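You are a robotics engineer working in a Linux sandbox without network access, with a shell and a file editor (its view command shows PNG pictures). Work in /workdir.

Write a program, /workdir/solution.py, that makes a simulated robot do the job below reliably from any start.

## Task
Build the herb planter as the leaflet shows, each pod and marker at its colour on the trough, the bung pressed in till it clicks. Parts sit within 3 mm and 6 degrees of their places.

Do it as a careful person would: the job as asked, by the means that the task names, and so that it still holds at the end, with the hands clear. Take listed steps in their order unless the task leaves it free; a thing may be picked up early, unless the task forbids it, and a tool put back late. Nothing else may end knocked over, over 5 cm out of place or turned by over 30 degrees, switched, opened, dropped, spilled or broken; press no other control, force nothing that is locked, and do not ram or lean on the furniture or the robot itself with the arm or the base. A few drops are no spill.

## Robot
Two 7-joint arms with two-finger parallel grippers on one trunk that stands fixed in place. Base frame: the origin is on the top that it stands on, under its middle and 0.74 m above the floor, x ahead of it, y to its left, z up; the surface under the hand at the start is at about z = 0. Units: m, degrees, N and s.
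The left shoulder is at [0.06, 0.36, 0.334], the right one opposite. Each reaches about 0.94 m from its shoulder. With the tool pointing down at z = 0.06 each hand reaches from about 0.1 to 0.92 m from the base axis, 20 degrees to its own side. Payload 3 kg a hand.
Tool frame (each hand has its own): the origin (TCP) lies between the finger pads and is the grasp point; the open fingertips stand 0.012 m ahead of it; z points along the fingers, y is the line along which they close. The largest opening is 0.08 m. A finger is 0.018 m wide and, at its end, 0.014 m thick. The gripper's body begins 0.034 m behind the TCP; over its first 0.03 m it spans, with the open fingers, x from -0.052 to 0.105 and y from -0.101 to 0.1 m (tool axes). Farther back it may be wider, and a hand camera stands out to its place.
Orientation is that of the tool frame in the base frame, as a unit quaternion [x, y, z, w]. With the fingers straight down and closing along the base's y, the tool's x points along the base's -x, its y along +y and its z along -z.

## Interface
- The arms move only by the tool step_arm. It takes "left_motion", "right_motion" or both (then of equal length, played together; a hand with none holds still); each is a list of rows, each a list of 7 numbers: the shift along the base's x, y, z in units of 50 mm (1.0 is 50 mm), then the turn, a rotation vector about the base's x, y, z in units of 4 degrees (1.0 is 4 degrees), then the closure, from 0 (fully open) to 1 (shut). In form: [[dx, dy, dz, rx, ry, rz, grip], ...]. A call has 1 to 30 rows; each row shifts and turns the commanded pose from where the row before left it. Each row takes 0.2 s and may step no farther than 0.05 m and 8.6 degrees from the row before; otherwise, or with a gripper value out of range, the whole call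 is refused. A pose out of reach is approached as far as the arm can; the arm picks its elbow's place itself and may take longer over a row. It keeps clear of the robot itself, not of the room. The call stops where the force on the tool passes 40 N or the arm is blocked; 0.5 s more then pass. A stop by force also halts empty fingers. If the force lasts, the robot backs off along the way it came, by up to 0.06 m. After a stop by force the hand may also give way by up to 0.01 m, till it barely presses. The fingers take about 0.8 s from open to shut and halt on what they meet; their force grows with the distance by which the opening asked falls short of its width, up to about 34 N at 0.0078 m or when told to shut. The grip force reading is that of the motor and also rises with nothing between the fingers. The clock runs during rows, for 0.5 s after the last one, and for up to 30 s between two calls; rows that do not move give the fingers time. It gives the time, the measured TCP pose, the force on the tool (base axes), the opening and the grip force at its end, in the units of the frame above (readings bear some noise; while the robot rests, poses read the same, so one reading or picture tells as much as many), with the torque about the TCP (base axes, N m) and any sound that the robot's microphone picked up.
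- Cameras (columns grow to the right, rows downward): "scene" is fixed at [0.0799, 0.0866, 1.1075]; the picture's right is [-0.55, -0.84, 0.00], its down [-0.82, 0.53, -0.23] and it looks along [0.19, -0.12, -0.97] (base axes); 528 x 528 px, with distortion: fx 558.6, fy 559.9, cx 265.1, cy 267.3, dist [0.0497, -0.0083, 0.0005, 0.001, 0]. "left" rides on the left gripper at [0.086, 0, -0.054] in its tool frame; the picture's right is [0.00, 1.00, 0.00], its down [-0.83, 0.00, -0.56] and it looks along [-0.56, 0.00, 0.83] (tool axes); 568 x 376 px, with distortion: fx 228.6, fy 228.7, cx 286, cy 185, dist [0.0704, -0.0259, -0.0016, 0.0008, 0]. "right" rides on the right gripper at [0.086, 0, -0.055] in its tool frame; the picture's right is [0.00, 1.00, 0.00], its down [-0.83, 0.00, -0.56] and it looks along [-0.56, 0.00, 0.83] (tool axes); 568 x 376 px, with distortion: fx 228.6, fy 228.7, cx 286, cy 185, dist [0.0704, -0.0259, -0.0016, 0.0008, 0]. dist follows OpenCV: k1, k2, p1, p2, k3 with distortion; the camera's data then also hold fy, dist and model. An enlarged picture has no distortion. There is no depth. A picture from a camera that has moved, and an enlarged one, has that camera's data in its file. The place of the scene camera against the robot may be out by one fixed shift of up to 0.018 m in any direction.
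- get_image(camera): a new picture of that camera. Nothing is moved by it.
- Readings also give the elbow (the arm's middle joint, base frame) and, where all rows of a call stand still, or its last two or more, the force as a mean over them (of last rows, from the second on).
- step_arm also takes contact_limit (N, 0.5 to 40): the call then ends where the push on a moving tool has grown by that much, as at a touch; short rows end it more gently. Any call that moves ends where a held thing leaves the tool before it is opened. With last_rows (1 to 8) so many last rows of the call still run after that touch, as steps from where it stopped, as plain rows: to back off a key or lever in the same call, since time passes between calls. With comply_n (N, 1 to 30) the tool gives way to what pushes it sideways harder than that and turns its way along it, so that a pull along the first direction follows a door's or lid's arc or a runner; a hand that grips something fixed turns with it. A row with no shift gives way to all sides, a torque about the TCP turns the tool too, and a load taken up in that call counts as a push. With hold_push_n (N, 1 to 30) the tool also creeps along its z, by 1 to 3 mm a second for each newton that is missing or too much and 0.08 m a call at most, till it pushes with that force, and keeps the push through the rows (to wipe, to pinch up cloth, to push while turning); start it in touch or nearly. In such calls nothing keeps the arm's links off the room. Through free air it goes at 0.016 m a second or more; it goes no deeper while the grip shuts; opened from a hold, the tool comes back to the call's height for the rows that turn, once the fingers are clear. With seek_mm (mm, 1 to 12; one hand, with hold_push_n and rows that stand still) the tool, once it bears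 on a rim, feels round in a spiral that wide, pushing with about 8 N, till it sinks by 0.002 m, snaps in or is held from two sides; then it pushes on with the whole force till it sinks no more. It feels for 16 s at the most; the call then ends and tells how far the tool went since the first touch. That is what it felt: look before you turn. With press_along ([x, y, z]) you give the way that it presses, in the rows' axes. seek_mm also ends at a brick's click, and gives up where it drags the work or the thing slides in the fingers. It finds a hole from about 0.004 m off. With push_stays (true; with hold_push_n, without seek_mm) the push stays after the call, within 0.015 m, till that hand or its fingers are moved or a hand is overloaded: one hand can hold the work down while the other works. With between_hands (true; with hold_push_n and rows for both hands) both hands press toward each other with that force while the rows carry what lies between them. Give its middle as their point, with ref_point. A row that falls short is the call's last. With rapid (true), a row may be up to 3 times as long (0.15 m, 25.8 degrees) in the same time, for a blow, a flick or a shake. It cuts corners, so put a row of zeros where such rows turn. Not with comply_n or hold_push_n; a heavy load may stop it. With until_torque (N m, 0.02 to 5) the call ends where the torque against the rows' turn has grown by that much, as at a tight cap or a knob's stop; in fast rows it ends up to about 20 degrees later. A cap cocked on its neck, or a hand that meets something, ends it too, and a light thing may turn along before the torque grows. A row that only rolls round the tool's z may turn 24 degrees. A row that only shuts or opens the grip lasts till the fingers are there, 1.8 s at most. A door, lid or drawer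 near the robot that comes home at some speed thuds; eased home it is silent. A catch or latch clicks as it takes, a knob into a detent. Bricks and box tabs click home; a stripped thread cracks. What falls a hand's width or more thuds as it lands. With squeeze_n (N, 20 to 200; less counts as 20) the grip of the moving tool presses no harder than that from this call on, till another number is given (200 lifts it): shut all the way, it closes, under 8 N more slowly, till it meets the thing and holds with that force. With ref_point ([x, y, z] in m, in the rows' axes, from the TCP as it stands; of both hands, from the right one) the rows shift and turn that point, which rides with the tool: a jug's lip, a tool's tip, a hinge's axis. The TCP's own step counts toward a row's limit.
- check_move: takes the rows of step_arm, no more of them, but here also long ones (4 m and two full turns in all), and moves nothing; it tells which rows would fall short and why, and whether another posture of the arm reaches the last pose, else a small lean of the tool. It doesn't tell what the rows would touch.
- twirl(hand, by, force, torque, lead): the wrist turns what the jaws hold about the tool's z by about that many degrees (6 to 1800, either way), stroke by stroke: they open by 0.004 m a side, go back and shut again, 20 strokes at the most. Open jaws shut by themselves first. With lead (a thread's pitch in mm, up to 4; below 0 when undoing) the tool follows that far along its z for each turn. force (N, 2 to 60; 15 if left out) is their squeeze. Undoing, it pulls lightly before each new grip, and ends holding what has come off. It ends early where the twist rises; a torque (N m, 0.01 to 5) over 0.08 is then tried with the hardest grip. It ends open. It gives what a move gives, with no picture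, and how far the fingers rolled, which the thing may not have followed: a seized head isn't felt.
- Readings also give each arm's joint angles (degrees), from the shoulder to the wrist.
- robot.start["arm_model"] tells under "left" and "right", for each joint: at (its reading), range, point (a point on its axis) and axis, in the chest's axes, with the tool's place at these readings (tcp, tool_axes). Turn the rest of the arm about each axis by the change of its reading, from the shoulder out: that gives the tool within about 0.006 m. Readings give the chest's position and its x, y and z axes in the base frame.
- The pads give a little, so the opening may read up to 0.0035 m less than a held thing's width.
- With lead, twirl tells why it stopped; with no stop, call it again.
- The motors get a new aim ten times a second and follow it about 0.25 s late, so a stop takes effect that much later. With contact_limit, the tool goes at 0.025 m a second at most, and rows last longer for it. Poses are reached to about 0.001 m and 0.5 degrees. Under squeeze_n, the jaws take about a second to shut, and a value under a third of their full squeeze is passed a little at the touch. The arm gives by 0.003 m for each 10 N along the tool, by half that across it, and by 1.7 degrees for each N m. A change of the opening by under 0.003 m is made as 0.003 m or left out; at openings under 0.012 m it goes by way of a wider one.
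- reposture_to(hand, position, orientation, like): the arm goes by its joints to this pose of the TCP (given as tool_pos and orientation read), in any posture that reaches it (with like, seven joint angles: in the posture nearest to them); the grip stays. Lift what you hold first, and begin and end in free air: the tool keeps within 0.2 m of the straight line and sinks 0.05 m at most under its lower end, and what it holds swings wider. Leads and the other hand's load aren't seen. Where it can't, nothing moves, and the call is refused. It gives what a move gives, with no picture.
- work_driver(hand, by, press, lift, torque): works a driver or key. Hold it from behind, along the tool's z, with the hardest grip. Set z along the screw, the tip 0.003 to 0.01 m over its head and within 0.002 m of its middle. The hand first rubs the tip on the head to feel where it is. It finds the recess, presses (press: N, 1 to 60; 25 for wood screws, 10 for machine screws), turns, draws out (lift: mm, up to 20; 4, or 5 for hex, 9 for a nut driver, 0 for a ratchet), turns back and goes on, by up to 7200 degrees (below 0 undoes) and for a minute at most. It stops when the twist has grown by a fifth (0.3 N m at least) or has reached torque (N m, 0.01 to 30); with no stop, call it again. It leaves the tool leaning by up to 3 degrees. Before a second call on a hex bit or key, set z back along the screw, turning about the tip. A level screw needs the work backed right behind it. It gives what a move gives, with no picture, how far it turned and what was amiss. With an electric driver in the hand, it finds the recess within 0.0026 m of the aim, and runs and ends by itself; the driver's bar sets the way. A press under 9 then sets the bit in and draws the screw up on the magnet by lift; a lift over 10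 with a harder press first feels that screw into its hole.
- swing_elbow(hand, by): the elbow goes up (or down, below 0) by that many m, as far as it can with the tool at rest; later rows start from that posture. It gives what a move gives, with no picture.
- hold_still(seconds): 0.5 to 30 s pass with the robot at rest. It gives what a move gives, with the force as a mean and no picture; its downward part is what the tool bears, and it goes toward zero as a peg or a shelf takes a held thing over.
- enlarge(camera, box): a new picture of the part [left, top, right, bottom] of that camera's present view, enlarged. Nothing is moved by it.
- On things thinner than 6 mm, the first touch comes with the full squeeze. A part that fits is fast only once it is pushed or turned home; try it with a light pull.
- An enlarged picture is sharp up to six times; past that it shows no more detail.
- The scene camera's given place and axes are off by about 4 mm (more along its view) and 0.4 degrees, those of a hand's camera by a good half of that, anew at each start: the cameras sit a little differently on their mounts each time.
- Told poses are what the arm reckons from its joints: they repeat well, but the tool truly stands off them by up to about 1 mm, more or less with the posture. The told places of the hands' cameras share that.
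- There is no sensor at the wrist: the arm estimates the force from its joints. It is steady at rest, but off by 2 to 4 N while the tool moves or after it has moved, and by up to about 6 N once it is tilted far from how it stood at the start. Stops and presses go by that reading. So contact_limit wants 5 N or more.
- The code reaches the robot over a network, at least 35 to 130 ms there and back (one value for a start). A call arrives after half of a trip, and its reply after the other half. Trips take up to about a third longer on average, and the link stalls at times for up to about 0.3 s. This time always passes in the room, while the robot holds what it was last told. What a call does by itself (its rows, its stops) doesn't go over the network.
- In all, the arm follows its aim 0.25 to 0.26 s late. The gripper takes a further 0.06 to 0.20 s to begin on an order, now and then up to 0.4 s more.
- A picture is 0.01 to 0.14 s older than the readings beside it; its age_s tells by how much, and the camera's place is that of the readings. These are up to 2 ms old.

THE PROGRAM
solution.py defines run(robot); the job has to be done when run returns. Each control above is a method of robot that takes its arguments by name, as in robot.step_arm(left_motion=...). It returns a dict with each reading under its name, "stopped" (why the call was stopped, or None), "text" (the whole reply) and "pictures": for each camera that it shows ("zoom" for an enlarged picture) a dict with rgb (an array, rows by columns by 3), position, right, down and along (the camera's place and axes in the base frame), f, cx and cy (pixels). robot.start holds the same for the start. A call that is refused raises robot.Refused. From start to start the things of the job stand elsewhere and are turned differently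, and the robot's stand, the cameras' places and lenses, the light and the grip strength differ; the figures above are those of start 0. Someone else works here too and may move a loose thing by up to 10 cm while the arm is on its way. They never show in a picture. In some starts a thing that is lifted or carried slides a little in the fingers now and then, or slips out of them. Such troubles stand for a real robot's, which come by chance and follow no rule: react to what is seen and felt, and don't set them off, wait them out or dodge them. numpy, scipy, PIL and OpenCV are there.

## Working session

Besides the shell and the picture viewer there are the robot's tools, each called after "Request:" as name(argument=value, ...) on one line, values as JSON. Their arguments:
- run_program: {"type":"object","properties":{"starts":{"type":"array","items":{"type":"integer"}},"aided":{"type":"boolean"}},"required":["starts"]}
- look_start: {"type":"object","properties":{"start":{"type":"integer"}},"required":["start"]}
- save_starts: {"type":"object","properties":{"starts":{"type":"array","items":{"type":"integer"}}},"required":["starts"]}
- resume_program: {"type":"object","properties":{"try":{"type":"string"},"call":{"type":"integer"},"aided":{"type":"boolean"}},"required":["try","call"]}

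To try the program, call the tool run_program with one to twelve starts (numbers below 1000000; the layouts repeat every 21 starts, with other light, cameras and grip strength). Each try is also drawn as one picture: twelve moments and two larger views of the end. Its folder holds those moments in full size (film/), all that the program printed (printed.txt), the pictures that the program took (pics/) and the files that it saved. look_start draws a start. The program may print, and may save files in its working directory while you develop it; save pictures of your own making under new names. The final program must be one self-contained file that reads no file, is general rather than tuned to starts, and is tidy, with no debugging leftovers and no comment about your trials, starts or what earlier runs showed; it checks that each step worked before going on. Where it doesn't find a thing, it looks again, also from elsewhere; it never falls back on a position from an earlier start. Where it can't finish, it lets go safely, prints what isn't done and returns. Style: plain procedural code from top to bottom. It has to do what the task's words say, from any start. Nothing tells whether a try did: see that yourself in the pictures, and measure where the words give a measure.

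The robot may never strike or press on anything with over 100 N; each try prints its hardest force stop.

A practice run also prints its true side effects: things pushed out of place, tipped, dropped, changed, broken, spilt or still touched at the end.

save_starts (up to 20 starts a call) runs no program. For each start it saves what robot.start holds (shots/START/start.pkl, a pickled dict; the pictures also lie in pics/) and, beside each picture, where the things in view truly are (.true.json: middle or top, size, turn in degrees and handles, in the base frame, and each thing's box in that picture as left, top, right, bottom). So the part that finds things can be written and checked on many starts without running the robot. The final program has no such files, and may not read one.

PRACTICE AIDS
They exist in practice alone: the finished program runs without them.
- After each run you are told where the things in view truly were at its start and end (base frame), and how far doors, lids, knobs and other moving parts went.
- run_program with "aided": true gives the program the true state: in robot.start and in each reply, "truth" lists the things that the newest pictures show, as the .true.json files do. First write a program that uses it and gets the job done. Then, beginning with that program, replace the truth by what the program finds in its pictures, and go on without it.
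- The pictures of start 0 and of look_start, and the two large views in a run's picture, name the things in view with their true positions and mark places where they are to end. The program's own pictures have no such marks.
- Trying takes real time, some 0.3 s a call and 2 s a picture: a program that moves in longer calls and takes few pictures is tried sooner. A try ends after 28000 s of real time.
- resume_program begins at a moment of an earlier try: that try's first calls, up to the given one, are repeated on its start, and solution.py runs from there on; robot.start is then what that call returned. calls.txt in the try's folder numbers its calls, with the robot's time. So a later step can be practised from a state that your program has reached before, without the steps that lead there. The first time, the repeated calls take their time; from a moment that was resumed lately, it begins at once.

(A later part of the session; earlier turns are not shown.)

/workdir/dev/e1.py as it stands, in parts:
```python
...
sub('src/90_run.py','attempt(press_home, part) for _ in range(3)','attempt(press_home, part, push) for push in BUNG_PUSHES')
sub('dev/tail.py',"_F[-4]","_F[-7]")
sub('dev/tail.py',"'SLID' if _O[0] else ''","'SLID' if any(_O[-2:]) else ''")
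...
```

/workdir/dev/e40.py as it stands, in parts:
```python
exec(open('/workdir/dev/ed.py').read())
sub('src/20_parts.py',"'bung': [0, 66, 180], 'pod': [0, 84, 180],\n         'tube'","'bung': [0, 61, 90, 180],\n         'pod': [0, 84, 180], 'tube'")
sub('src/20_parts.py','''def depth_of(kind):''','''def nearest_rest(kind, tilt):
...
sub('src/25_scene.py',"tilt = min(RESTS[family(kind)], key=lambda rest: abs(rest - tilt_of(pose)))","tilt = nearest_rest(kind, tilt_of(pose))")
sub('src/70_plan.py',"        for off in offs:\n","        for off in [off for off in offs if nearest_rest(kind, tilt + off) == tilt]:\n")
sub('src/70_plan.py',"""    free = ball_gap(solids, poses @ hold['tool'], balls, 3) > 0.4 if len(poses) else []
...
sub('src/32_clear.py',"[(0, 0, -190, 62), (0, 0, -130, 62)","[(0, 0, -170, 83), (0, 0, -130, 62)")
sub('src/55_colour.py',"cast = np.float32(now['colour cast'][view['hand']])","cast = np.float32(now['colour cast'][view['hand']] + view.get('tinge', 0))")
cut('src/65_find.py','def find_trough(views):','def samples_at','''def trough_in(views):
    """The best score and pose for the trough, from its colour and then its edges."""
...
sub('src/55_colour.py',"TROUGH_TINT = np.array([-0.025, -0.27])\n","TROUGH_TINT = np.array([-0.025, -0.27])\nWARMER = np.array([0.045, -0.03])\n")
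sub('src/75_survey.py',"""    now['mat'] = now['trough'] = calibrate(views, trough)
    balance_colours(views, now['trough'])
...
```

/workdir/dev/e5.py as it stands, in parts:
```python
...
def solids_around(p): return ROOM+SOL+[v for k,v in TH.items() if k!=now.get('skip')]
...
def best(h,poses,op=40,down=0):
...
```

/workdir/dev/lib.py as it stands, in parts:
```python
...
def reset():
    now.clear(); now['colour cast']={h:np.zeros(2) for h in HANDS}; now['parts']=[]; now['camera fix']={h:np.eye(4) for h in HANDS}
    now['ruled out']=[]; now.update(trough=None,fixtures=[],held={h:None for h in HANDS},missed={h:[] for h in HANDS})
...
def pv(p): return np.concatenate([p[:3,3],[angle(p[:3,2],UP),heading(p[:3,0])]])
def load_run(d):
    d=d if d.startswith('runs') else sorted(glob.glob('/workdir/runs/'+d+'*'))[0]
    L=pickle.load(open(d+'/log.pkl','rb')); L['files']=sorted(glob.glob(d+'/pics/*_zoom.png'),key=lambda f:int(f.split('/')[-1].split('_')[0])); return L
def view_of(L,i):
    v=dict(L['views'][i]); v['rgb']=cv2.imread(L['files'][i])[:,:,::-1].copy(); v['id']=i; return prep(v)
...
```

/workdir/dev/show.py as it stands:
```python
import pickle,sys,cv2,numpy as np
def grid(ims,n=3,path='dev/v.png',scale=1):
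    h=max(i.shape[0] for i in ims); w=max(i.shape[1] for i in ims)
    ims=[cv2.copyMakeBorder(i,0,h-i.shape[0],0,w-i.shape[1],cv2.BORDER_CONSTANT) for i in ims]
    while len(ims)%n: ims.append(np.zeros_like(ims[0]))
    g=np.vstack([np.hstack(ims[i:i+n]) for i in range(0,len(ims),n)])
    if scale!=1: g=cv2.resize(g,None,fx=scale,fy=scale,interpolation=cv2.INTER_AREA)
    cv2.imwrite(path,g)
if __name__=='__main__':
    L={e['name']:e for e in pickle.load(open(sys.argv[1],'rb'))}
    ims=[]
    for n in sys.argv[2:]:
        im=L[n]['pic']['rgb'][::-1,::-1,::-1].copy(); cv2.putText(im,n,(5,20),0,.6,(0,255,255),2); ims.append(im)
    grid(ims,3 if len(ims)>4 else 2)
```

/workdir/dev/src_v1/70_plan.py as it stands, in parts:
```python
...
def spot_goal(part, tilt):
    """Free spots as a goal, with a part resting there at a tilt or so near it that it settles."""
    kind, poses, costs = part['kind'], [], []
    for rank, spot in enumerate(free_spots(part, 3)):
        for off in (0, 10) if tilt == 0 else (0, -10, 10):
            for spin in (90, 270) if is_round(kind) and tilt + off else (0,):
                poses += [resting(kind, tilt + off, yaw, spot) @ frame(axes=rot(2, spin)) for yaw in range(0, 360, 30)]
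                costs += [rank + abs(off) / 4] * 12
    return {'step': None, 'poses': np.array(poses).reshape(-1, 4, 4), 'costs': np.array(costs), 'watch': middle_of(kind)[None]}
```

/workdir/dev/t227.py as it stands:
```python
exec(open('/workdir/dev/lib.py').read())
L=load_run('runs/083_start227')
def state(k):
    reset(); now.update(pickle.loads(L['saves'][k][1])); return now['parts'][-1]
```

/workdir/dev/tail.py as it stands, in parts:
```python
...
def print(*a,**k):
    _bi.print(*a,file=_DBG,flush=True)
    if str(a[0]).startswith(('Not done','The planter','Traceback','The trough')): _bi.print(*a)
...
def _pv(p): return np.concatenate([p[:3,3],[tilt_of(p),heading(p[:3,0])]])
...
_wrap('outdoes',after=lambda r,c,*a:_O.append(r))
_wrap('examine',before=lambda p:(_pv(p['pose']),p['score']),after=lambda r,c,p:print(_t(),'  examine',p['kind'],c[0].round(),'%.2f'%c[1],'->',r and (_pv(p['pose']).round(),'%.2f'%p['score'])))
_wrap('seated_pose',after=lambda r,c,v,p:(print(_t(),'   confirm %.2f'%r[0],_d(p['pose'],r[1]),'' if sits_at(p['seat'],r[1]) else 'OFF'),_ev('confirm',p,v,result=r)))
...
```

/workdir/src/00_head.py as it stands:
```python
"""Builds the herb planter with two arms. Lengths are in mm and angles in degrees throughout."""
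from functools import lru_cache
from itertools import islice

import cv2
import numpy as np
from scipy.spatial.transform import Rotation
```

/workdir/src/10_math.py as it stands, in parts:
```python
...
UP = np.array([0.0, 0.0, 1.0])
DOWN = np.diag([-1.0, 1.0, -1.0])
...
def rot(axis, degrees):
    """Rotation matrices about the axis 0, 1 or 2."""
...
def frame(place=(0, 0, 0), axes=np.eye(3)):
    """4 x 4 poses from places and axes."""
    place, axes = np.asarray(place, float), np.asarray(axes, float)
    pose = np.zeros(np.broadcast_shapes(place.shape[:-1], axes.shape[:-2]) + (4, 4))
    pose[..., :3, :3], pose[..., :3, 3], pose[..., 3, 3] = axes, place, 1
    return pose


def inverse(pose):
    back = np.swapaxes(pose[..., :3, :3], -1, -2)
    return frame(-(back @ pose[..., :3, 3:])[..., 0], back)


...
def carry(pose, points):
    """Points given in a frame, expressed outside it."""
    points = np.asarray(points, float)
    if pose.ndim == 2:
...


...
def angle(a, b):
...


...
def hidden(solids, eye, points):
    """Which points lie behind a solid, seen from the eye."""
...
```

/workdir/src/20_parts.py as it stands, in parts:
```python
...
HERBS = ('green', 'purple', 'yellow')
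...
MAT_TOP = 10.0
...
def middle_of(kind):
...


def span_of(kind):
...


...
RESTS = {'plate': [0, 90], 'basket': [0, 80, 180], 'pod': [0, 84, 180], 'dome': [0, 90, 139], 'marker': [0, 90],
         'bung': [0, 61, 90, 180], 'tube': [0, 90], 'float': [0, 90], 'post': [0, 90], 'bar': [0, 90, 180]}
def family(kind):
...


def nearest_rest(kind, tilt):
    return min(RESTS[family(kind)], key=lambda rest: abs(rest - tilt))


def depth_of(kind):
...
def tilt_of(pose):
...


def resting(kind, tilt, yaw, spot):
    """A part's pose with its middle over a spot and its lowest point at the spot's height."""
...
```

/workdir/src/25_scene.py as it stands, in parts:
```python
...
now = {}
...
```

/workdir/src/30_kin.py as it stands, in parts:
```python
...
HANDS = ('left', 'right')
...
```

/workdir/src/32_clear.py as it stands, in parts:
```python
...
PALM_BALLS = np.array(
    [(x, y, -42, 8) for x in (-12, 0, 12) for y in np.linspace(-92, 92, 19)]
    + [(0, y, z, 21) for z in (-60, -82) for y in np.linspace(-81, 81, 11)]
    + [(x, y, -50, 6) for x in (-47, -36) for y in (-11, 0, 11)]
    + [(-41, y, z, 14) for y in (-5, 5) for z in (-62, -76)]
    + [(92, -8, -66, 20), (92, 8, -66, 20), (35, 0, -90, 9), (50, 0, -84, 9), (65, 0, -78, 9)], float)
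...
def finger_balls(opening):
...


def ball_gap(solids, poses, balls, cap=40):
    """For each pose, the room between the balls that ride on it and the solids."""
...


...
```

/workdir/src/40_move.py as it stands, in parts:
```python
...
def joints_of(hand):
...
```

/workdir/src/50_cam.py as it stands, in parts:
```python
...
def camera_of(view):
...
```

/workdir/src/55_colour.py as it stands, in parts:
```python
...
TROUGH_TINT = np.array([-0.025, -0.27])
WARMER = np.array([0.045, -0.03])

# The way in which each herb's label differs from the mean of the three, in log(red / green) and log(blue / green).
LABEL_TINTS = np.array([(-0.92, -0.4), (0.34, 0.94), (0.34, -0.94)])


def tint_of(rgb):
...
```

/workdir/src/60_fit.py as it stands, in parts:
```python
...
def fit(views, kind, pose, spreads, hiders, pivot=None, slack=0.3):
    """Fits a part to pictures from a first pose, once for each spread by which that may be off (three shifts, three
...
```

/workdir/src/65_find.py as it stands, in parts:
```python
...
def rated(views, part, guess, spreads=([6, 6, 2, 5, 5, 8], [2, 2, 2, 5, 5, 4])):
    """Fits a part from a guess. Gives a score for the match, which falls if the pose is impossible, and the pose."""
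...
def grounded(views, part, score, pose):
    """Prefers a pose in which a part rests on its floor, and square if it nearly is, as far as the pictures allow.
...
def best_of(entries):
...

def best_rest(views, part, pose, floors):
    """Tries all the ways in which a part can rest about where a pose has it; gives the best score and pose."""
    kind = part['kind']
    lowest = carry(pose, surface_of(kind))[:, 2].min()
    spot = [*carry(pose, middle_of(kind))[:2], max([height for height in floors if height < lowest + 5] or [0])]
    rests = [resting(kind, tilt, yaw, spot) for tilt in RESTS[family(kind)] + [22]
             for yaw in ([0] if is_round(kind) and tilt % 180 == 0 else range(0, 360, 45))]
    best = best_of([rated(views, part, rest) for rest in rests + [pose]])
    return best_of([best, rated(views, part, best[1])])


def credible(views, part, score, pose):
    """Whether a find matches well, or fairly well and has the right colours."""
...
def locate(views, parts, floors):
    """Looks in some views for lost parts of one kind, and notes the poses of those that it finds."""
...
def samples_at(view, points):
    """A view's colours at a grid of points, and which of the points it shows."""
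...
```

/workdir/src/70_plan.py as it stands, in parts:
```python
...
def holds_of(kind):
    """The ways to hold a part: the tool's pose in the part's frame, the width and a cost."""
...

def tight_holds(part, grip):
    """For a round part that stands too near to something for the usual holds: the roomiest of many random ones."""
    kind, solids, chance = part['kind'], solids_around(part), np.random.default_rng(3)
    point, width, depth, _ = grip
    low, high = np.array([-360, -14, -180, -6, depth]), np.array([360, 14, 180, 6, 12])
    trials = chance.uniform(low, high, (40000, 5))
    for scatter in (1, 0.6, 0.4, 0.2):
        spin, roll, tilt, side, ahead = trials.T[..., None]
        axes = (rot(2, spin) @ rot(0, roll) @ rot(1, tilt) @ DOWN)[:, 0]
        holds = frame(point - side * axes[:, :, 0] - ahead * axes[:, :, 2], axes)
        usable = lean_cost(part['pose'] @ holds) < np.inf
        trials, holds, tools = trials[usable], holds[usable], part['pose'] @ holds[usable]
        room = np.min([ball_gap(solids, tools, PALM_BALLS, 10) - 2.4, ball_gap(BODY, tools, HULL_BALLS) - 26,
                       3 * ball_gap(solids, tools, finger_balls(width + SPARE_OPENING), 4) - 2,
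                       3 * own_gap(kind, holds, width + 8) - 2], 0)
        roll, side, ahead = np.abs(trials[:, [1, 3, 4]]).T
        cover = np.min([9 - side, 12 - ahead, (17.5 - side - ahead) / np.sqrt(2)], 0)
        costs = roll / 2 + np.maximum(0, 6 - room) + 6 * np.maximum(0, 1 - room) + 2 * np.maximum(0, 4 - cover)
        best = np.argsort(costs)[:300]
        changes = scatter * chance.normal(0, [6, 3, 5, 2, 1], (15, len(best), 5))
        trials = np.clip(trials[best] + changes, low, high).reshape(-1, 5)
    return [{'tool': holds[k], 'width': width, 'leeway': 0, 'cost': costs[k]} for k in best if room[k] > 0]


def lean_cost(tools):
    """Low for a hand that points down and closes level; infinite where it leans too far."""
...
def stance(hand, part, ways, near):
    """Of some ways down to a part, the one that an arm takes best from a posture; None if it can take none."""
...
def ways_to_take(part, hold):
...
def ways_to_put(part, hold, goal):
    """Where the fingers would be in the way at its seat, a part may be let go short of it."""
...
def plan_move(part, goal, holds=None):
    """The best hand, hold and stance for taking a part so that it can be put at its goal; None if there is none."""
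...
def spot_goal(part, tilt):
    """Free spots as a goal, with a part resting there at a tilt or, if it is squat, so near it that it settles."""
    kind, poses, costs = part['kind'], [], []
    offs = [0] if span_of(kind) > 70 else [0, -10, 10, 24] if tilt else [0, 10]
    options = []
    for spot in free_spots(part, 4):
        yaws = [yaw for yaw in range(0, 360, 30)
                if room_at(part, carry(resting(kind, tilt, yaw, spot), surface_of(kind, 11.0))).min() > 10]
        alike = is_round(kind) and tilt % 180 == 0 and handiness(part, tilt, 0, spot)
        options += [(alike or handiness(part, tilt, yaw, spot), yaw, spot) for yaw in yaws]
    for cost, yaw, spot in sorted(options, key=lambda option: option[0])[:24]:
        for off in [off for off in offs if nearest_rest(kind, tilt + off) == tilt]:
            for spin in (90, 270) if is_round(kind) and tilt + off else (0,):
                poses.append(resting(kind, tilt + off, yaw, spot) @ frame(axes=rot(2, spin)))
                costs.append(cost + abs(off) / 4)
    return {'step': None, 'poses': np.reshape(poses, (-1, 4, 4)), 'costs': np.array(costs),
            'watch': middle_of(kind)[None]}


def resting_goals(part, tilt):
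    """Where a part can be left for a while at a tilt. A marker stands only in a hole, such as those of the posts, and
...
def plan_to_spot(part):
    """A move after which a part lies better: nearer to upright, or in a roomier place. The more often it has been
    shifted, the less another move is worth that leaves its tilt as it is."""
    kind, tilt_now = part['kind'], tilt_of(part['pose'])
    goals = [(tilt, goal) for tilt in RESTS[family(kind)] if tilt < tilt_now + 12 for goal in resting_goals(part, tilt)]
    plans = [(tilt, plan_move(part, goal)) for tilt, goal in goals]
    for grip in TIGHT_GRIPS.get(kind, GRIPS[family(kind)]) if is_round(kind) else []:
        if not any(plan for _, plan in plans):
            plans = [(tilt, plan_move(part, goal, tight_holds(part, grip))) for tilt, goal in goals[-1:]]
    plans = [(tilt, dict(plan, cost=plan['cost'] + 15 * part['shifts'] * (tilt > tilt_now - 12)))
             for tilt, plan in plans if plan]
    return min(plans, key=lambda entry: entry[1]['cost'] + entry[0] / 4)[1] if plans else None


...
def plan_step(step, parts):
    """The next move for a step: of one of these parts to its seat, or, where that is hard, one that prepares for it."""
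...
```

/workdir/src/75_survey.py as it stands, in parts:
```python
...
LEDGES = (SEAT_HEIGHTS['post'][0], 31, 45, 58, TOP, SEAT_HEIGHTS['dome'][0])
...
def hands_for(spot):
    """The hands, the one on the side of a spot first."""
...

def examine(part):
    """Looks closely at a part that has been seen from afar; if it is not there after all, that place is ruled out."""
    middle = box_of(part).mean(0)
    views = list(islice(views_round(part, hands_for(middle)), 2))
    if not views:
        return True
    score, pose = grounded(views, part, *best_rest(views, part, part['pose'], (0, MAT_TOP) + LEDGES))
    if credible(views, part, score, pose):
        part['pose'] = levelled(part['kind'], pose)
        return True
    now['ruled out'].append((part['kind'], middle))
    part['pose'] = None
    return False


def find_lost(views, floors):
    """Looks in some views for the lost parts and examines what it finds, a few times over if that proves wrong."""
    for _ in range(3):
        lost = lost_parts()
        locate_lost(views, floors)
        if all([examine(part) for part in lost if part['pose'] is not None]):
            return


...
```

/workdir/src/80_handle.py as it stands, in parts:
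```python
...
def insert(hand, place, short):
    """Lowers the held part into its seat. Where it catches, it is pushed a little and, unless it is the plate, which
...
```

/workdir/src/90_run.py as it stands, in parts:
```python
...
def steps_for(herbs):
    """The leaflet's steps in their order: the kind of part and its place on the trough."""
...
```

```bash
cd /workdir && sed -n 500,522p runs/083_start220/calls.txt; grep -B3 -A3 "== bar" runs/083_start220/debug.txt | cut -c1-100
```

```text
500 934.8 s step_arm
501 935.6 s step_arm
502 937.8 s step_arm
503 939.7 s step_arm
504 939.8 s enlarge
505 940.8 s reposture_to
506 942.9 s reposture_to
507 943.6 s step_arm
508 943.7 s enlarge
509 944.1 s enlarge
510 944.5 s enlarge
511 944.9 s enlarge
512 945.2 s enlarge
513 945.5 s enlarge
514 945.9 s enlarge
515 946.2 s enlarge
516 946.5 s enlarge
517 948.6 s step_arm
518 952.5 s reposture_to
519 953.3 s step_arm
520 953.3 s enlarge
521 958.5 s step_arm
522 958.5 s enlarge
[ 943 165]    confirm 0.86 [ 0.42  0.23 -0.18 -0.23  0.02 -0.  ] 
[ 943 166]    trough 0.73 [-0.39 -0.15  0.18 -0.21]
[ 943 166]    confirm 0.88 [-0.29  0.33 -0.16 -0.23  0.07 -0.  ] 
[ 943 166] == bar: left cost 7 lean 0 yaw 90 at [ 464. -114.   49.    0.  -90.]  (0s)
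[ 953 167]    refit 0.65 (was 0.86) [ 0.13  0.43 -0.13] tilt 0.2 free 0.65/0.3
[ 958 168]    refit 0.61 (was 0.86) [-0.01 -0.22 -0.25] tilt 0.2 free 0.61/0.3
[ 969 168]    held 31.5 [ 0.52 -0.07  1.01 -0.   -0.36 -0.03]
```

Request:
resume_program(try="083_start220", call=516)

```text
start 220: the program ran to its end; ended at 990 s after 33 calls; force stops 0; side effects: hp bar is still touched; picture: runs/084_start220/film.png
truly, at the start (base frame, m): herb planter trough middle [0.347, -0.116, 0.041], turned -90.0 degrees; pot plate middle [0.233, -0.117, 0.018], turned -90.0 degrees; pot basket middle [0.239, -0.363, 0.038], turned 128.0 degrees; seedling dome middle [0.227, -0.492, 0.037], turned 91.0 degrees; basil pod middle [0.284, 0.081, 0.042], turned 3.0 degrees; basil marker middle [0.291, 0.173, 0.034], turned -90.0 degrees; pot basket middle [0.348, -0.351, 0.038], turned -90.0 degrees; seedling dome middle [0.351, -0.483, 0.037], turned -179.0 degrees; thyme pod middle [0.456, 0.106, 0.042], turned -67.0 degrees; thyme marker middle [0.346, 0.174, 0.034], turned -90.0 degrees; pot basket middle [0.44, -0.35, 0.038], turned -90.0 degrees; seedling dome middle [0.45, -0.471, 0.037], turned 64.0 degrees; chives pod middle [0.201, 0.02, 0.042], turned 105.0 degrees; chives marker middle [0.236, 0.173, 0.034], turned -90.0 degrees; gauge tube middle [0.251, 0.238, 0.052], turned -90.0 degrees; level float middle [0.316, 0.238, 0.06], turned -90.0 degrees
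truly, at the end (base frame, m): herb planter trough middle [0.346, -0.117, 0.041], turned -90.0 degrees; pot plate middle [0.355, -0.117, 0.074], turned -90.0 degrees; pot basket middle [0.354, -0.182, 0.063], turned -169.0 degrees; seedling dome middle [0.354, -0.182, 0.108], turned 150.0 degrees; basil pod middle [0.355, -0.051, 0.071], turned -27.0 degrees; basil marker middle [0.307, -0.051, 0.079], turned -90.0 degrees; pot basket middle [0.355, -0.116, 0.063], turned -55.0 degrees; seedling dome middle [0.355, -0.116, 0.108], turned -117.0 degrees; thyme pod middle [0.355, -0.116, 0.071], turned -86.0 degrees; thyme marker middle [0.308, -0.117, 0.079], turned -89.0 degrees; pot basket middle [0.354, -0.05, 0.063], turned -33.0 degrees; seedling dome middle [0.354, -0.05, 0.108], turned 98.0 degrees; chives pod middle [0.355, -0.182, 0.071], turned 134.0 degrees; chives marker middle [0.308, -0.183, 0.079], turned -90.0 degrees; gauge tube middle [0.317, -0.238, 0.06], turned 46.0 degrees; level float middle [0.318, -0.238, 0.068], turned -113.0 degrees
```

```bash
cd /workdir && d=$(ls -d runs/* | tail -1); cat $d/debug.txt | cut -c1-160; ls $d/pics; python3 - $d <<'E'
import sys,glob,cv2
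sys.path.insert(0,'/workdir/dev')
from show import grid
fs=sorted(glob.glob(sys.argv[1]+'/pics/*_zoom.png'))[2:]
grid([cv2.resize(cv2.imread(f)[::-1,::-1],(568,376)) for f in fs],2)
E
```

```text
[ 947   0] == bar: left cost 7 lean 0 yaw 90 at [ 464. -114.   49.    0.  -90.]  (0s)
[ 954   1]    refit 0.64 (was 0.86) [ 0.1   0.38 -0.04] tilt 0.1 free 0.64/0.3
[ 959   2]    refit 0.60 (was 0.86) [-0.03 -0.24 -0.26] tilt 0.2 free 0.60/0.3
[ 970   2]    held 31.5 [ 0.17 -0.07  0.07 -0.16 -0.19 -0.02]
posture [ -3.22  -3.37  23.3  118.82  21.33 121.2  -69.  ]
seen
seen
posture [  1.86   5.23  16.26 108.3   29.21 141.99 -61.  ]
seen
seen
cpu 3
566_zoom.json
566_zoom.png
571_zoom.json
571_zoom.png
573_zoom.json
573_zoom.png
580_zoom.json
580_zoom.png
581_scene.json
581_scene.png
585_zoom.json
585_zoom.png
588_zoom.json
588_zoom.png
591_zoom.json
591_zoom.png
592_scene.json
592_scene.png
596_zoom.json
596_zoom.png
599_zoom.json
599_zoom.png
```

View /workdir/dev/v.png

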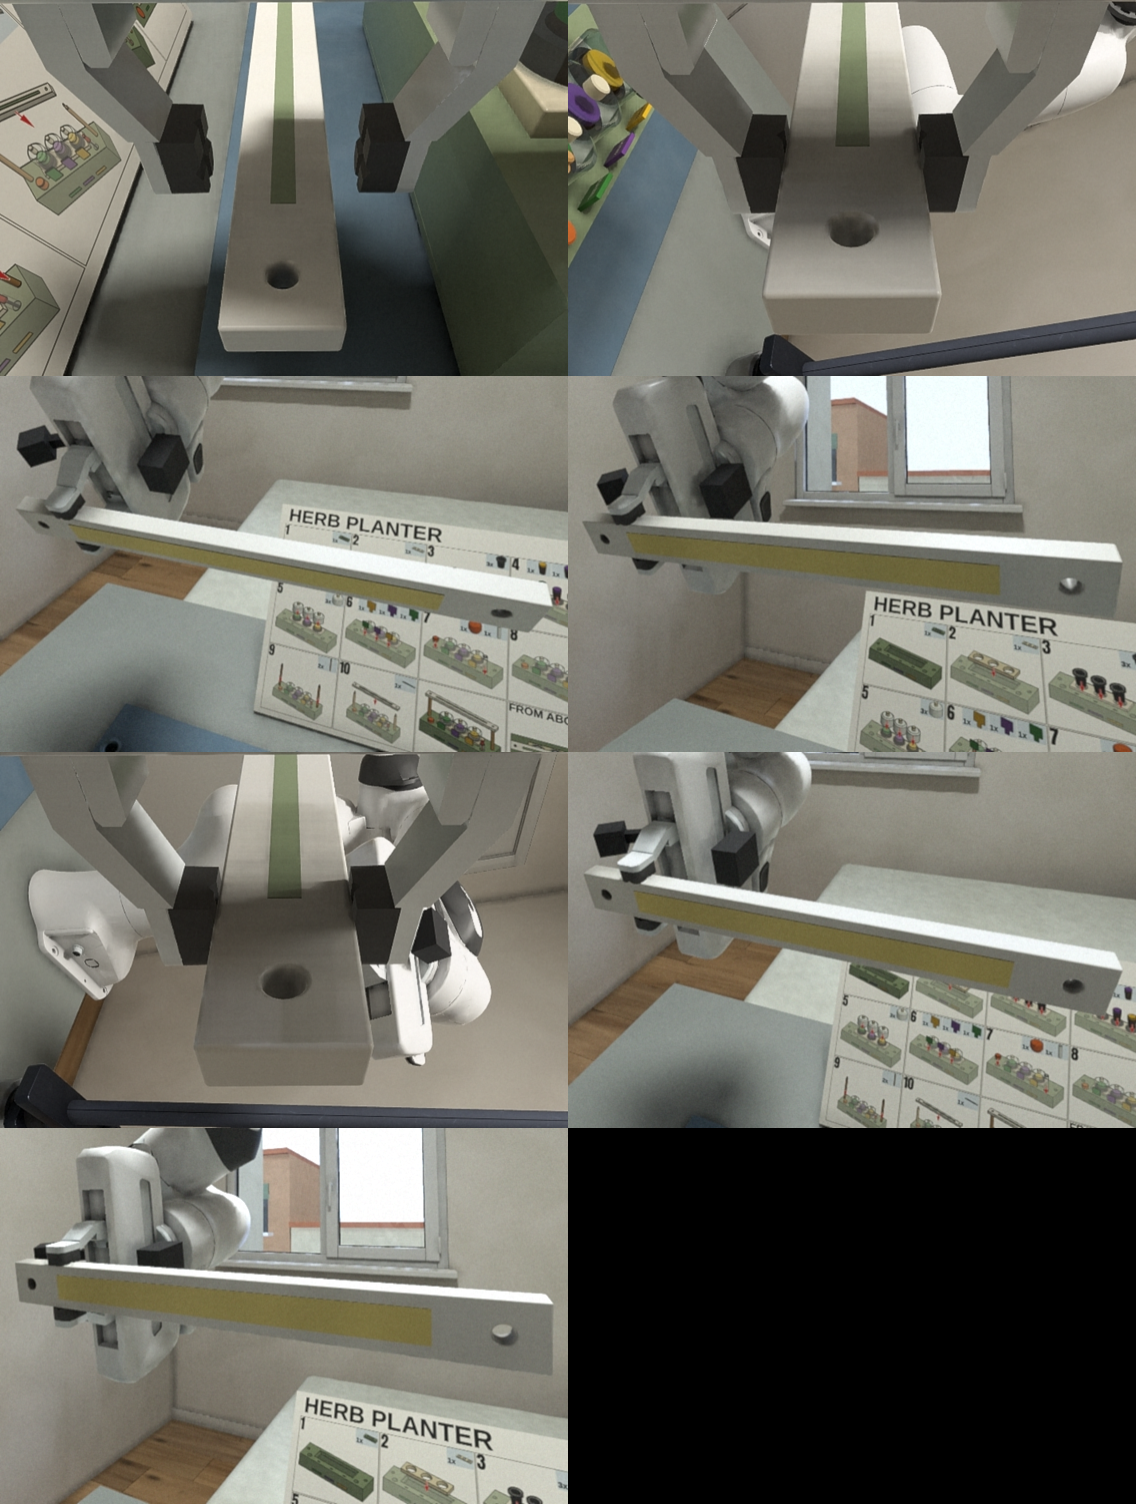

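```bash
cd /workdir && export OMP_NUM_THREADS=1 OPENBLAS_NUM_THREADS=1 && cp -r src dev/src_v13 && python3 - <<'E'
def sub(f,a,b):
    s=open(f).read(); assert s.count(a)==1,(f,a,s.count(a)); open(f,'w').write(s.replace(a,b))
sub('src/00_head.py','import islice','import islice, product')
sub('src/20_parts.py','''def nearest_rest(kind, tilt):
    return min(RESTS[family(kind)], key=lambda rest: abs(rest - tilt))
''','''def nearest_rest(kind, tilt):
    """The tilt to which a part settles from another. The bar stays on its narrow edge only from close by."""
    return min(RESTS[family(kind)], key=lambda rest: abs(rest - tilt) * (3 if (kind, rest) == ('bar', 90) else 1))
''')
sub('src/70_plan.py','''def tight_holds(part, grip):''','''def fallen_bar_holds():
    """More holds for the bar, flat or on its edge: in its middle or, with the hand leaning outward, at its ends."""
    holds = []
    for end, roll, spin in product((0, 180), (0, 90, -90), (0, 180)):
        side = frame(middle_of('bar'), rot(2, end) @ rot(0, roll))
        for along, lean in [(0, 0), *product((140, 150, 158), (15, 30, 45, 58))]:
            pads = side @ frame([along, 0, 11 if roll else 2], rot(1, lean) @ rot(2, spin) @ DOWN)
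            holds.append({'tool': pads @ frame(-8 * UP), 'width': 13 if roll else 32, 'leeway': 0, 'cost': 5 + along / 9})
    return holds


def tight_holds(part, grip):''')
sub('src/70_plan.py','''    """Free spots as a goal, with a part resting there at a tilt or, if it is squat, so near it that it settles."""
    kind, poses, costs = part['kind'], [], []
    offs = [0] if span_of(kind) > 70 else''','''    """Free spots as a goal, with a part resting there at a tilt or so near it that it settles."""
    kind, poses, costs = part['kind'], [], []
    offs = [0, 64] if kind == 'bar' else [0] if span_of(kind) > 70 else''')
sub('src/70_plan.py','''    plans = [(tilt, plan_move(part, goal)) for tilt, goal in goals]
''','''    holds = holds_of(kind) + (fallen_bar_holds() if kind == 'bar' else [])
    plans = [(tilt, plan_move(part, goal, holds)) for tilt, goal in goals]
''')
sub('src/65_find.py','''def best_rest(views, part, pose, floors):''','''def right_way_up(views, bar, pose):
    """The bar's pose, turned over unless the views show its yellow lamp strip on the underside rather than the top."""
    over, votes = pose @ frame(2 * middle_of('bar'), rot(0, 180)), 0
    strip = np.stack(np.broadcast_arrays(np.arange(-110.0, 111, 5), np.array([[-7.0], [7.0]]), 0), -1)
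    for view, (sign, face) in product(views, ((1, pose), (-1, over))):
        eye, points = camera_of(view)[:3, 3], carry(face, strip)
        colours, shown = samples_at(view, points)
        shown &= angle(points - eye, face[:3, 2]) < 80
        shown &= ~hidden(solids_around(bar), eye, points.reshape(-1, 3)).reshape(shown.shape)
        yellow = tint_of(colours[shown])[1] - now['colour cast'][view['hand']][1] < LAMP_TINT
        votes += sign * (yellow.sum() - (~yellow).sum())
    return over if votes < 0 else pose


def best_rest(views, part, pose, floors):''')
sub('src/65_find.py','''    best = best_of([rated(views, part, rest) for rest in rests + [pose]])
    return best_of([best, rated(views, part, best[1])])
''','''    best = best_of([rated(views, part, rest) for rest in rests + [pose]])
    slides = range(-42, 43, 14) if kind == 'bar' else [0]
    score, pose = best_of([best] + [rated(views, part, best[1] @ frame([slide, 0, 0])) for slide in slides])
    return score, right_way_up(views, part, pose) if kind == 'bar' else pose
''')
sub('src/55_colour.py','''WARMER = np.array([0.045, -0.03])
''','''WARMER = np.array([0.045, -0.03])

# The log(blue / green) below which a face of the bar is taken for its lamp strip.
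LAMP_TINT = -0.35
''')
sub('src/75_survey.py','''def examine(part):
    """Looks closely at a part that has been seen from afar; if it is not there after all, that place is ruled out."""
''','''def examine(part, far_views):
    """Looks closely at a part that has been seen from afar; if it is not there after all, that place is ruled out.
    The bar is too long to be seen from any nearer, so the far views count as well."""
''')
sub('src/75_survey.py','''hands_for(middle)), 2))
''','''hands_for(middle)), 2)) + (far_views if part['kind'] == 'bar' else [])
''')
sub('src/75_survey.py','examine(part) for','examine(part, views) for')
sub('dev/tail.py',"before=lambda p:(_pv(p['pose']),p['score']),after=lambda r,c,p:","before=lambda p,v:(_pv(p['pose']),p['score']),after=lambda r,c,p,v:")
E
cat > dev/t227b.py <<'E'
exec(open('/workdir/dev/t227.py').read())
bar=state(-1)
for a in (183,189,195,201,207,237,243):
    V=[view_of(L,i) for i in range(a,a+6)]; t=time.time()
    bar['pose']=None; now['ruled out']=[]; locate(V[:4],[bar],(0,MAT_TOP)); p0=bar['pose']
    sc,p=grounded(V,bar,*best_rest(V,bar,p0,(0,MAT_TOP)+LEDGES))
    print(a,pv(p0).round(),'->','%.2f'%sc,pv(p).round(1),credible(V,bar,sc,p),'%.0fs'%(time.time()-t))
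step=steps_for(HERBS)[-1]
def show(tag):
    t=time.time(); r=plan_step(step,[bar])
    print(tag, r and (r['hand'],'cost %.0f'%r['cost'],'hold',r['hold']['tool'][:3,3].round(),'lean %.0f'%angle(r['tool'][:3,2],-UP),'seat' if r['goal']['step'] else (len(r['goal']['poses']),set(tilt_of(r['goal']['poses']).round()))),'%.0fs'%(time.time()-t),flush=True)
bar['pose']=p; show('as found')
for tilt,u,v,yaw in ((0,7,85,0),(0,7,72,0),(0,-20,72,0),(0,0,80,2),(90,0,70,0),(90,-15,62,180),(90,300,0,90),(0,300,0,90),(0,0,150,0),(90,0,142,0),(0,0,-90,0)):
    bar['pose']=now['mat']@resting('bar',tilt,yaw,[u,v,10]); show((tilt,u,v,yaw))
E
python3 dev/t227b.py
python3 - <<'E'
exec(open('/workdir/dev/lib.py').read())
L=load_run('runs/084_start220'); reset(); now.update(L['end']); bar=now['parts'][-1]; print(now['colour cast'])
for i in (6,7):
    v=view_of(L,i)
    pts=carry(bar['pose'],np.stack(np.broadcast_arrays(np.arange(-90.,91,5),np.arange(-18.,19,2)[:,None],0),-1))
    c,sh=samples_at(v,pts); print(np.round(tint_of(c.mean(1))[1]-now['colour cast']['right'][1],2))
E
```

```text
183 [ 432. -157.   26.   90.   90.] -> 0.58 [ 445.5 -157.4   26.1   90.    89.9] True 15s
189 [ 432. -169.   26.   90.   90.] -> 0.64 [ 445.6 -157.3   26.1   90.7   89.9] True 15s
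195 [ 432. -168.   26.   90.   90.] -> 0.64 [ 445.6 -157.2   26.    90.2   89.9] True 13s
201 [ 433. -169.   26.   90.   90.] -> 0.63 [ 445.7 -157.1   26.1   90.4   89.9] True 15s
207 [ 432. -157.   26.   89.   90.] -> 0.64 [ 445.5 -157.3   26.3   90.6   89.9] True 14s
237 [ 433. -157.   26.   90.   90.] -> 0.67 [ 445.8 -157.4   26.1   90.4   89.9] True 12s
243 [ 432. -194.   27.   91.   90.] -> 0.65 [ 445.4 -156.9   26.    90.    89.9] True 12s
as found None 1s
(0, 7, 85, 0) None 2s
(0, 7, 72, 0) None 2s
(0, -20, 72, 0) ('left', 'cost 39', 'hold', array([-160.,    0.,   16.]), 'lean 15', (2, {np.float64(0.0)})) 3s
(0, 0, 80, 2) None 2s
(90, 0, 70, 0) None 2s
(90, -15, 62, 180) ('right', 'cost 74', 'hold', array([164.,  17.,   7.]), 'lean 45', (48, {np.float64(0.0), np.float64(64.0)})) 2s
(90, 300, 0, 90) ('right', 'cost 50', 'hold', array([ 0., 19.,  7.]), 'lean 0', (48, {np.float64(0.0), np.float64(64.0)})) 2s
(0, 300, 0, 90) ('right', 'cost 12', 'hold', array([120.,   0.,  15.]), 'lean 0', 'seat') 0s
(0, 0, 150, 0) ('right', 'cost 43', 'hold', array([164.,   0.,  14.]), 'lean 45', (2, {np.float64(0.0)})) 2s
(90, 0, 142, 0) ('right', 'cost 69', 'hold', array([162.,  18.,   7.]), 'lean 30', (48, {np.float64(0.0), np.float64(64.0)})) 2s
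(0, 0, -90, 0) None 1s
{'left': array([-0.04,  0.03]), 'right': array([-0.08,  0.05])}
[-0.13 -0.13 -0.13 -0.13 -0.13 -0.13 -0.13 -0.12 -0.12 -0.12 -0.12 -0.12 -0.12 -0.13 -0.12 -0.13 -0.13 -0.13 -0.13]
[-0.07 -0.08 -0.08 -0.11 -0.14 -0.18 -0.25 -0.34 -0.41 -0.46 -0.46 -0.41 -0.36 -0.31 -0.25 -0.22 -0.18 -0.15 -0.16]
```

```bash
cd /workdir && export OMP_NUM_THREADS=1 OPENBLAS_NUM_THREADS=1 && python3 - <<'E'
exec(open('/workdir/dev/lib.py').read())
L=load_run('runs/084_start220'); print(len(L['views']),len(L['files'])); L['files']=L['files'][-len(L['views']):]
reset(); now.update(L['end']); bar=now['parts'][-1]
V=[view_of(L,i) for i in (6,7)]
sc,p,_=fit(V,'bar',bar['pose'],[[6,6,6,2,2,2],[2,2,2,1,1,1]],[]); print(sc)
for v in V:
    pts=carry(p,np.stack(np.broadcast_arrays(np.arange(-90.,91,5),np.arange(-16.,17,2)[:,None],0),-1))
    c,sh=samples_at(v,pts); print(np.round(tint_of(c.mean(1))[1]-now['colour cast']['right'][1],2))
# top faces in all runs
for d in sorted(glob.glob('runs/083_*')):
    L=load_run(d); reset(); now.update(L['world']); bar=now['parts'][-1]; out=[]
    for i in range(16):
        v=view_of(L,i); pts=carry(bar['pose'],np.stack(np.broadcast_arrays(np.arange(-110.,111,5),np.array([[-7.],[7]]),13),-1))
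        c,sh=samples_at(v,pts); sh&=~hidden(solids_around(bar),camera_of(v)[:3,3],pts.reshape(-1,3)).reshape(sh.shape)
        out.extend(tint_of(c[sh])[1]-now['colour cast'][v['hand']][1])
    print(d,np.percentile(out,[1,10,50,90]))
exec(open('/workdir/dev/t227.py').read())
bar=state(-1)
for tilt,u,v,yaw in ((90,6.8,80.6,0),(0,7,85,0),(0,0,-90,0)):
    bar['pose']=now['trough']@resting('bar',tilt,yaw,[u,v,9]); S=solids_around(bar); res=[]
    for h in fallen_bar_holds():
        tool=bar['pose']@h['tool']
        if lean_cost(tool)<np.inf:
            res.append((round(float(ball_gap(S,tool,PALM_BALLS)),1),round(float(ball_gap(S,tool,finger_balls(h['width']+10))),1),h['tool'][:3,3].round().tolist(),round(float(angle(tool[:3,2],-UP))),round(float(tool[2,0]),1),len(ways_to_take(bar,h))))
    print(tilt,u,v); [print('  ',r) for r in sorted(res,key=lambda r:-min(r[0]-2.4,r[1]))[:5]]
print(now['mat'][2,3],now['trough'][2,3])
E
```

```text
8 9
0.3528686689941041
[-0.1  -0.13 -0.13 -0.21 -0.46 -0.53 -0.53 -0.54 -0.53 -0.54 -0.54 -0.54 -0.5  -0.29 -0.14 -0.13 -0.13]
[-0.1  -0.13 -0.13 -0.23 -0.5  -0.52 -0.52 -0.52 -0.52 -0.53 -0.53 -0.53 -0.45 -0.17 -0.12 -0.12 -0.12]
runs/083_start218 [-0.06 -0.05 -0.04 -0.01]
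runs/083_start219 [-0.1  -0.08 -0.06 -0.05]
runs/083_start220 [-0.09 -0.08 -0.07 -0.05]
runs/083_start221 [-0.06 -0.05 -0.04 -0.02]
runs/083_start222 [-0.05 -0.04 -0.01  0.02]
runs/083_start223 [-0.08 -0.07 -0.05 -0.03]
runs/083_start224 [-0.06 -0.03 -0.01  0.01]
runs/083_start225 [-0.09 -0.08 -0.05  0.  ]
runs/083_start226 [-0.11 -0.1  -0.08 -0.07]
runs/083_start227 [-0.08 -0.07 -0.05 -0.02]
runs/083_start228 [-0.07 -0.05 -0.02 -0.01]
runs/083_start229 [-0.06 -0.05 -0.    0.01]
90 6.8 80.6
   (19.8, 2.1, [164.0, 17.0, 7.0], 45, 0.7, 1)
   (10.2, 2.1, [165.0, 15.0, 7.0], 58, 0.8, 1)
   (10.3, 1.3, [157.0, 15.0, 7.0], 58, 0.8, 1)
   (11.6, 0.1, [162.0, 18.0, 7.0], 30, 0.5, 0)
   (11.6, 0.1, [162.0, 18.0, 7.0], 30, -0.5, 0)
0 7 85
   (8.7, -3.0, [156.0, 0.0, 14.0], 45, 0.7, 0)
   (6.6, -3.0, [162.0, 0.0, 15.0], 30, 0.5, 0)
   (8.7, -3.0, [164.0, 0.0, 14.0], 45, 0.7, 0)
   (4.9, -3.0, [162.0, 0.0, 15.0], 30, -0.5, 0)
   (0.9, -7.5, [146.0, 0.0, 14.0], 45, 0.7, 0)
0 0 -90
   (8.1, -1.3, [164.0, 0.0, 14.0], 45, 0.7, 0)
   (-0.0, -1.3, [-164.0, 0.0, 14.0], 45, 0.7, 0)
   (-0.4, -3.1, [162.0, 0.0, 15.0], 30, 0.5, 0)
   (-0.4, -3.1, [162.0, 0.0, 15.0], 30, -0.5, 0)
   (-0.4, -3.1, [-162.0, 0.0, 15.0], 30, 0.5, 0)
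-0.18757654019179806 -0.6038526320135336
```

```bash
cd /workdir && export OMP_NUM_THREADS=1 OPENBLAS_NUM_THREADS=1 && sed -i 's/LAMP_TINT = -0.35/LAMP_TINT = -0.3/' src/55_colour.py && sed -i 's/np.array(\[\[-7.0\], \[7.0\]\])/np.array([[-6.5], [6.5]])/' src/65_find.py && python3 - <<'E'
exec(open('/workdir/dev/t227.py').read())
bar=state(-1)
V=[view_of(L,i) for i in range(243,249)]
sc,p=grounded(V,bar,*best_rest(V,bar,resting('bar',90,90,[439,-157,10]),(0,MAT_TOP)+LEDGES))
for pose in (p,now['trough']@resting('bar',90,0,[6.8,80.6,10.5])):
    bar['pose']=pose; print((inverse(now['trough'])@pose).round(3)[:3]); S=solids_around(bar)
    goals=[(t,g) for t in (0,90) for g in resting_goals(bar,t)]
    for h in fallen_bar_holds():
        w=ways_to_take(bar,h); tool=pose@h['tool']
        if lean_cost(tool)<np.inf and ball_gap(S,tool,PALM_BALLS)>2:
            print(h['tool'][:3,3].round(),round(float(angle(tool[:3,2],-UP))),round(float(tool[2,0]),1),'%.1f'%ball_gap(S,tool,finger_balls(h['width']+10)),len(w),[ (lambda s:s and round(s['cost']))(stance(k,bar,w,joints_of(k))) for k in HANDS],w and [len(ways_to_put(bar,h,g)) for t,g in goals])
E
```

```text
[[-1.    0.    0.02  6.15]
 [-0.02 -0.   -1.   86.94]
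 [-0.   -1.    0.   26.31]]
[157. -15.   7.] 58 0.8 -6.2 0 [None, None] []
[162. -18.   7.] 30 0.5 -10.0 0 [None, None] []
[164. -17.   7.] 45 0.7 -6.2 0 [None, None] []
[165. -15.   7.] 58 0.8 -4.6 0 [None, None] []
[162. -18.   7.] 30 -0.5 -10.0 0 [None, None] []
[-146.  -17.    7.] 45 0.7 -4.9 0 [None, None] []
[-147.  -15.    7.] 58 0.8 -2.1 0 [None, None] []
[-154.  -18.    7.] 30 0.5 -4.2 0 [None, None] []
[-156.  -17.    7.] 45 0.7 1.2 1 [None, 18] [0, 0, 0]
[-157.  -15.    7.] 58 0.8 3.3 1 [None, 13] [0, 0, 0]
[-160.  -19.    7.] 15 0.3 -3.6 0 [None, None] []
[-162.  -18.    7.] 30 0.5 2.4 1 [None, 10] [0, 0, 0]
[-164.  -17.    7.] 45 0.7 5.5 1 [None, 13] [0, 0, 0]
[-165.  -15.    7.] 58 0.8 5.5 1 [None, 13] [0, 0, 0]
[-154.  -18.    7.] 30 -0.5 -4.2 0 [None, None] []
[-160.  -19.    7.] 15 -0.3 -3.6 0 [None, None] []
[-162.  -18.    7.] 30 -0.5 2.4 1 [None, 12] [0, 0, 0]
[[ 1.   0.   0.   6.8]
 [-0.   0.  -1.  87.1]
 [ 0.   1.   0.  26.5]]
[146.  17.   7.] 45 0.7 -7.4 0 [None, None] []
[147.  15.   7.] 58 0.8 -2.4 0 [None, None] []
[154.  18.   7.] 30 0.5 -4.3 0 [None, None] []
[156.  17.   7.] 45 0.7 -2.1 0 [None, None] []
[157.  15.   7.] 58 0.8 1.3 1 [None, 18] [0, 0, 11]
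[160.  19.   7.] 15 0.3 -3.7 0 [None, None] []
[162.  18.   7.] 30 0.5 0.1 0 [None, None] []
[164.  17.   7.] 45 0.7 2.1 1 [None, 16] [0, 13, 13]
[165.  15.   7.] 58 0.8 2.1 1 [None, 14] [0, 0, 10]
[154.  18.   7.] 30 -0.5 -4.3 0 [None, None] []
[160.  19.   7.] 15 -0.3 -3.7 0 [None, None] []
[162.  18.   7.] 30 -0.5 0.1 0 [None, None] []
[-156.   17.    7.] 45 0.7 -8.4 0 [None, None] []
[-157.   15.    7.] 58 0.8 -5.8 0 [None, None] []
[-162.   18.    7.] 30 0.5 -8.4 0 [None, None] []
[-164.   17.    7.] 45 0.7 -3.0 0 [None, None] []
[-165.   15.    7.] 58 0.8 -2.4 0 [None, None] []
[-162.   18.    7.] 30 -0.5 -8.4 0 [None, None] []
```

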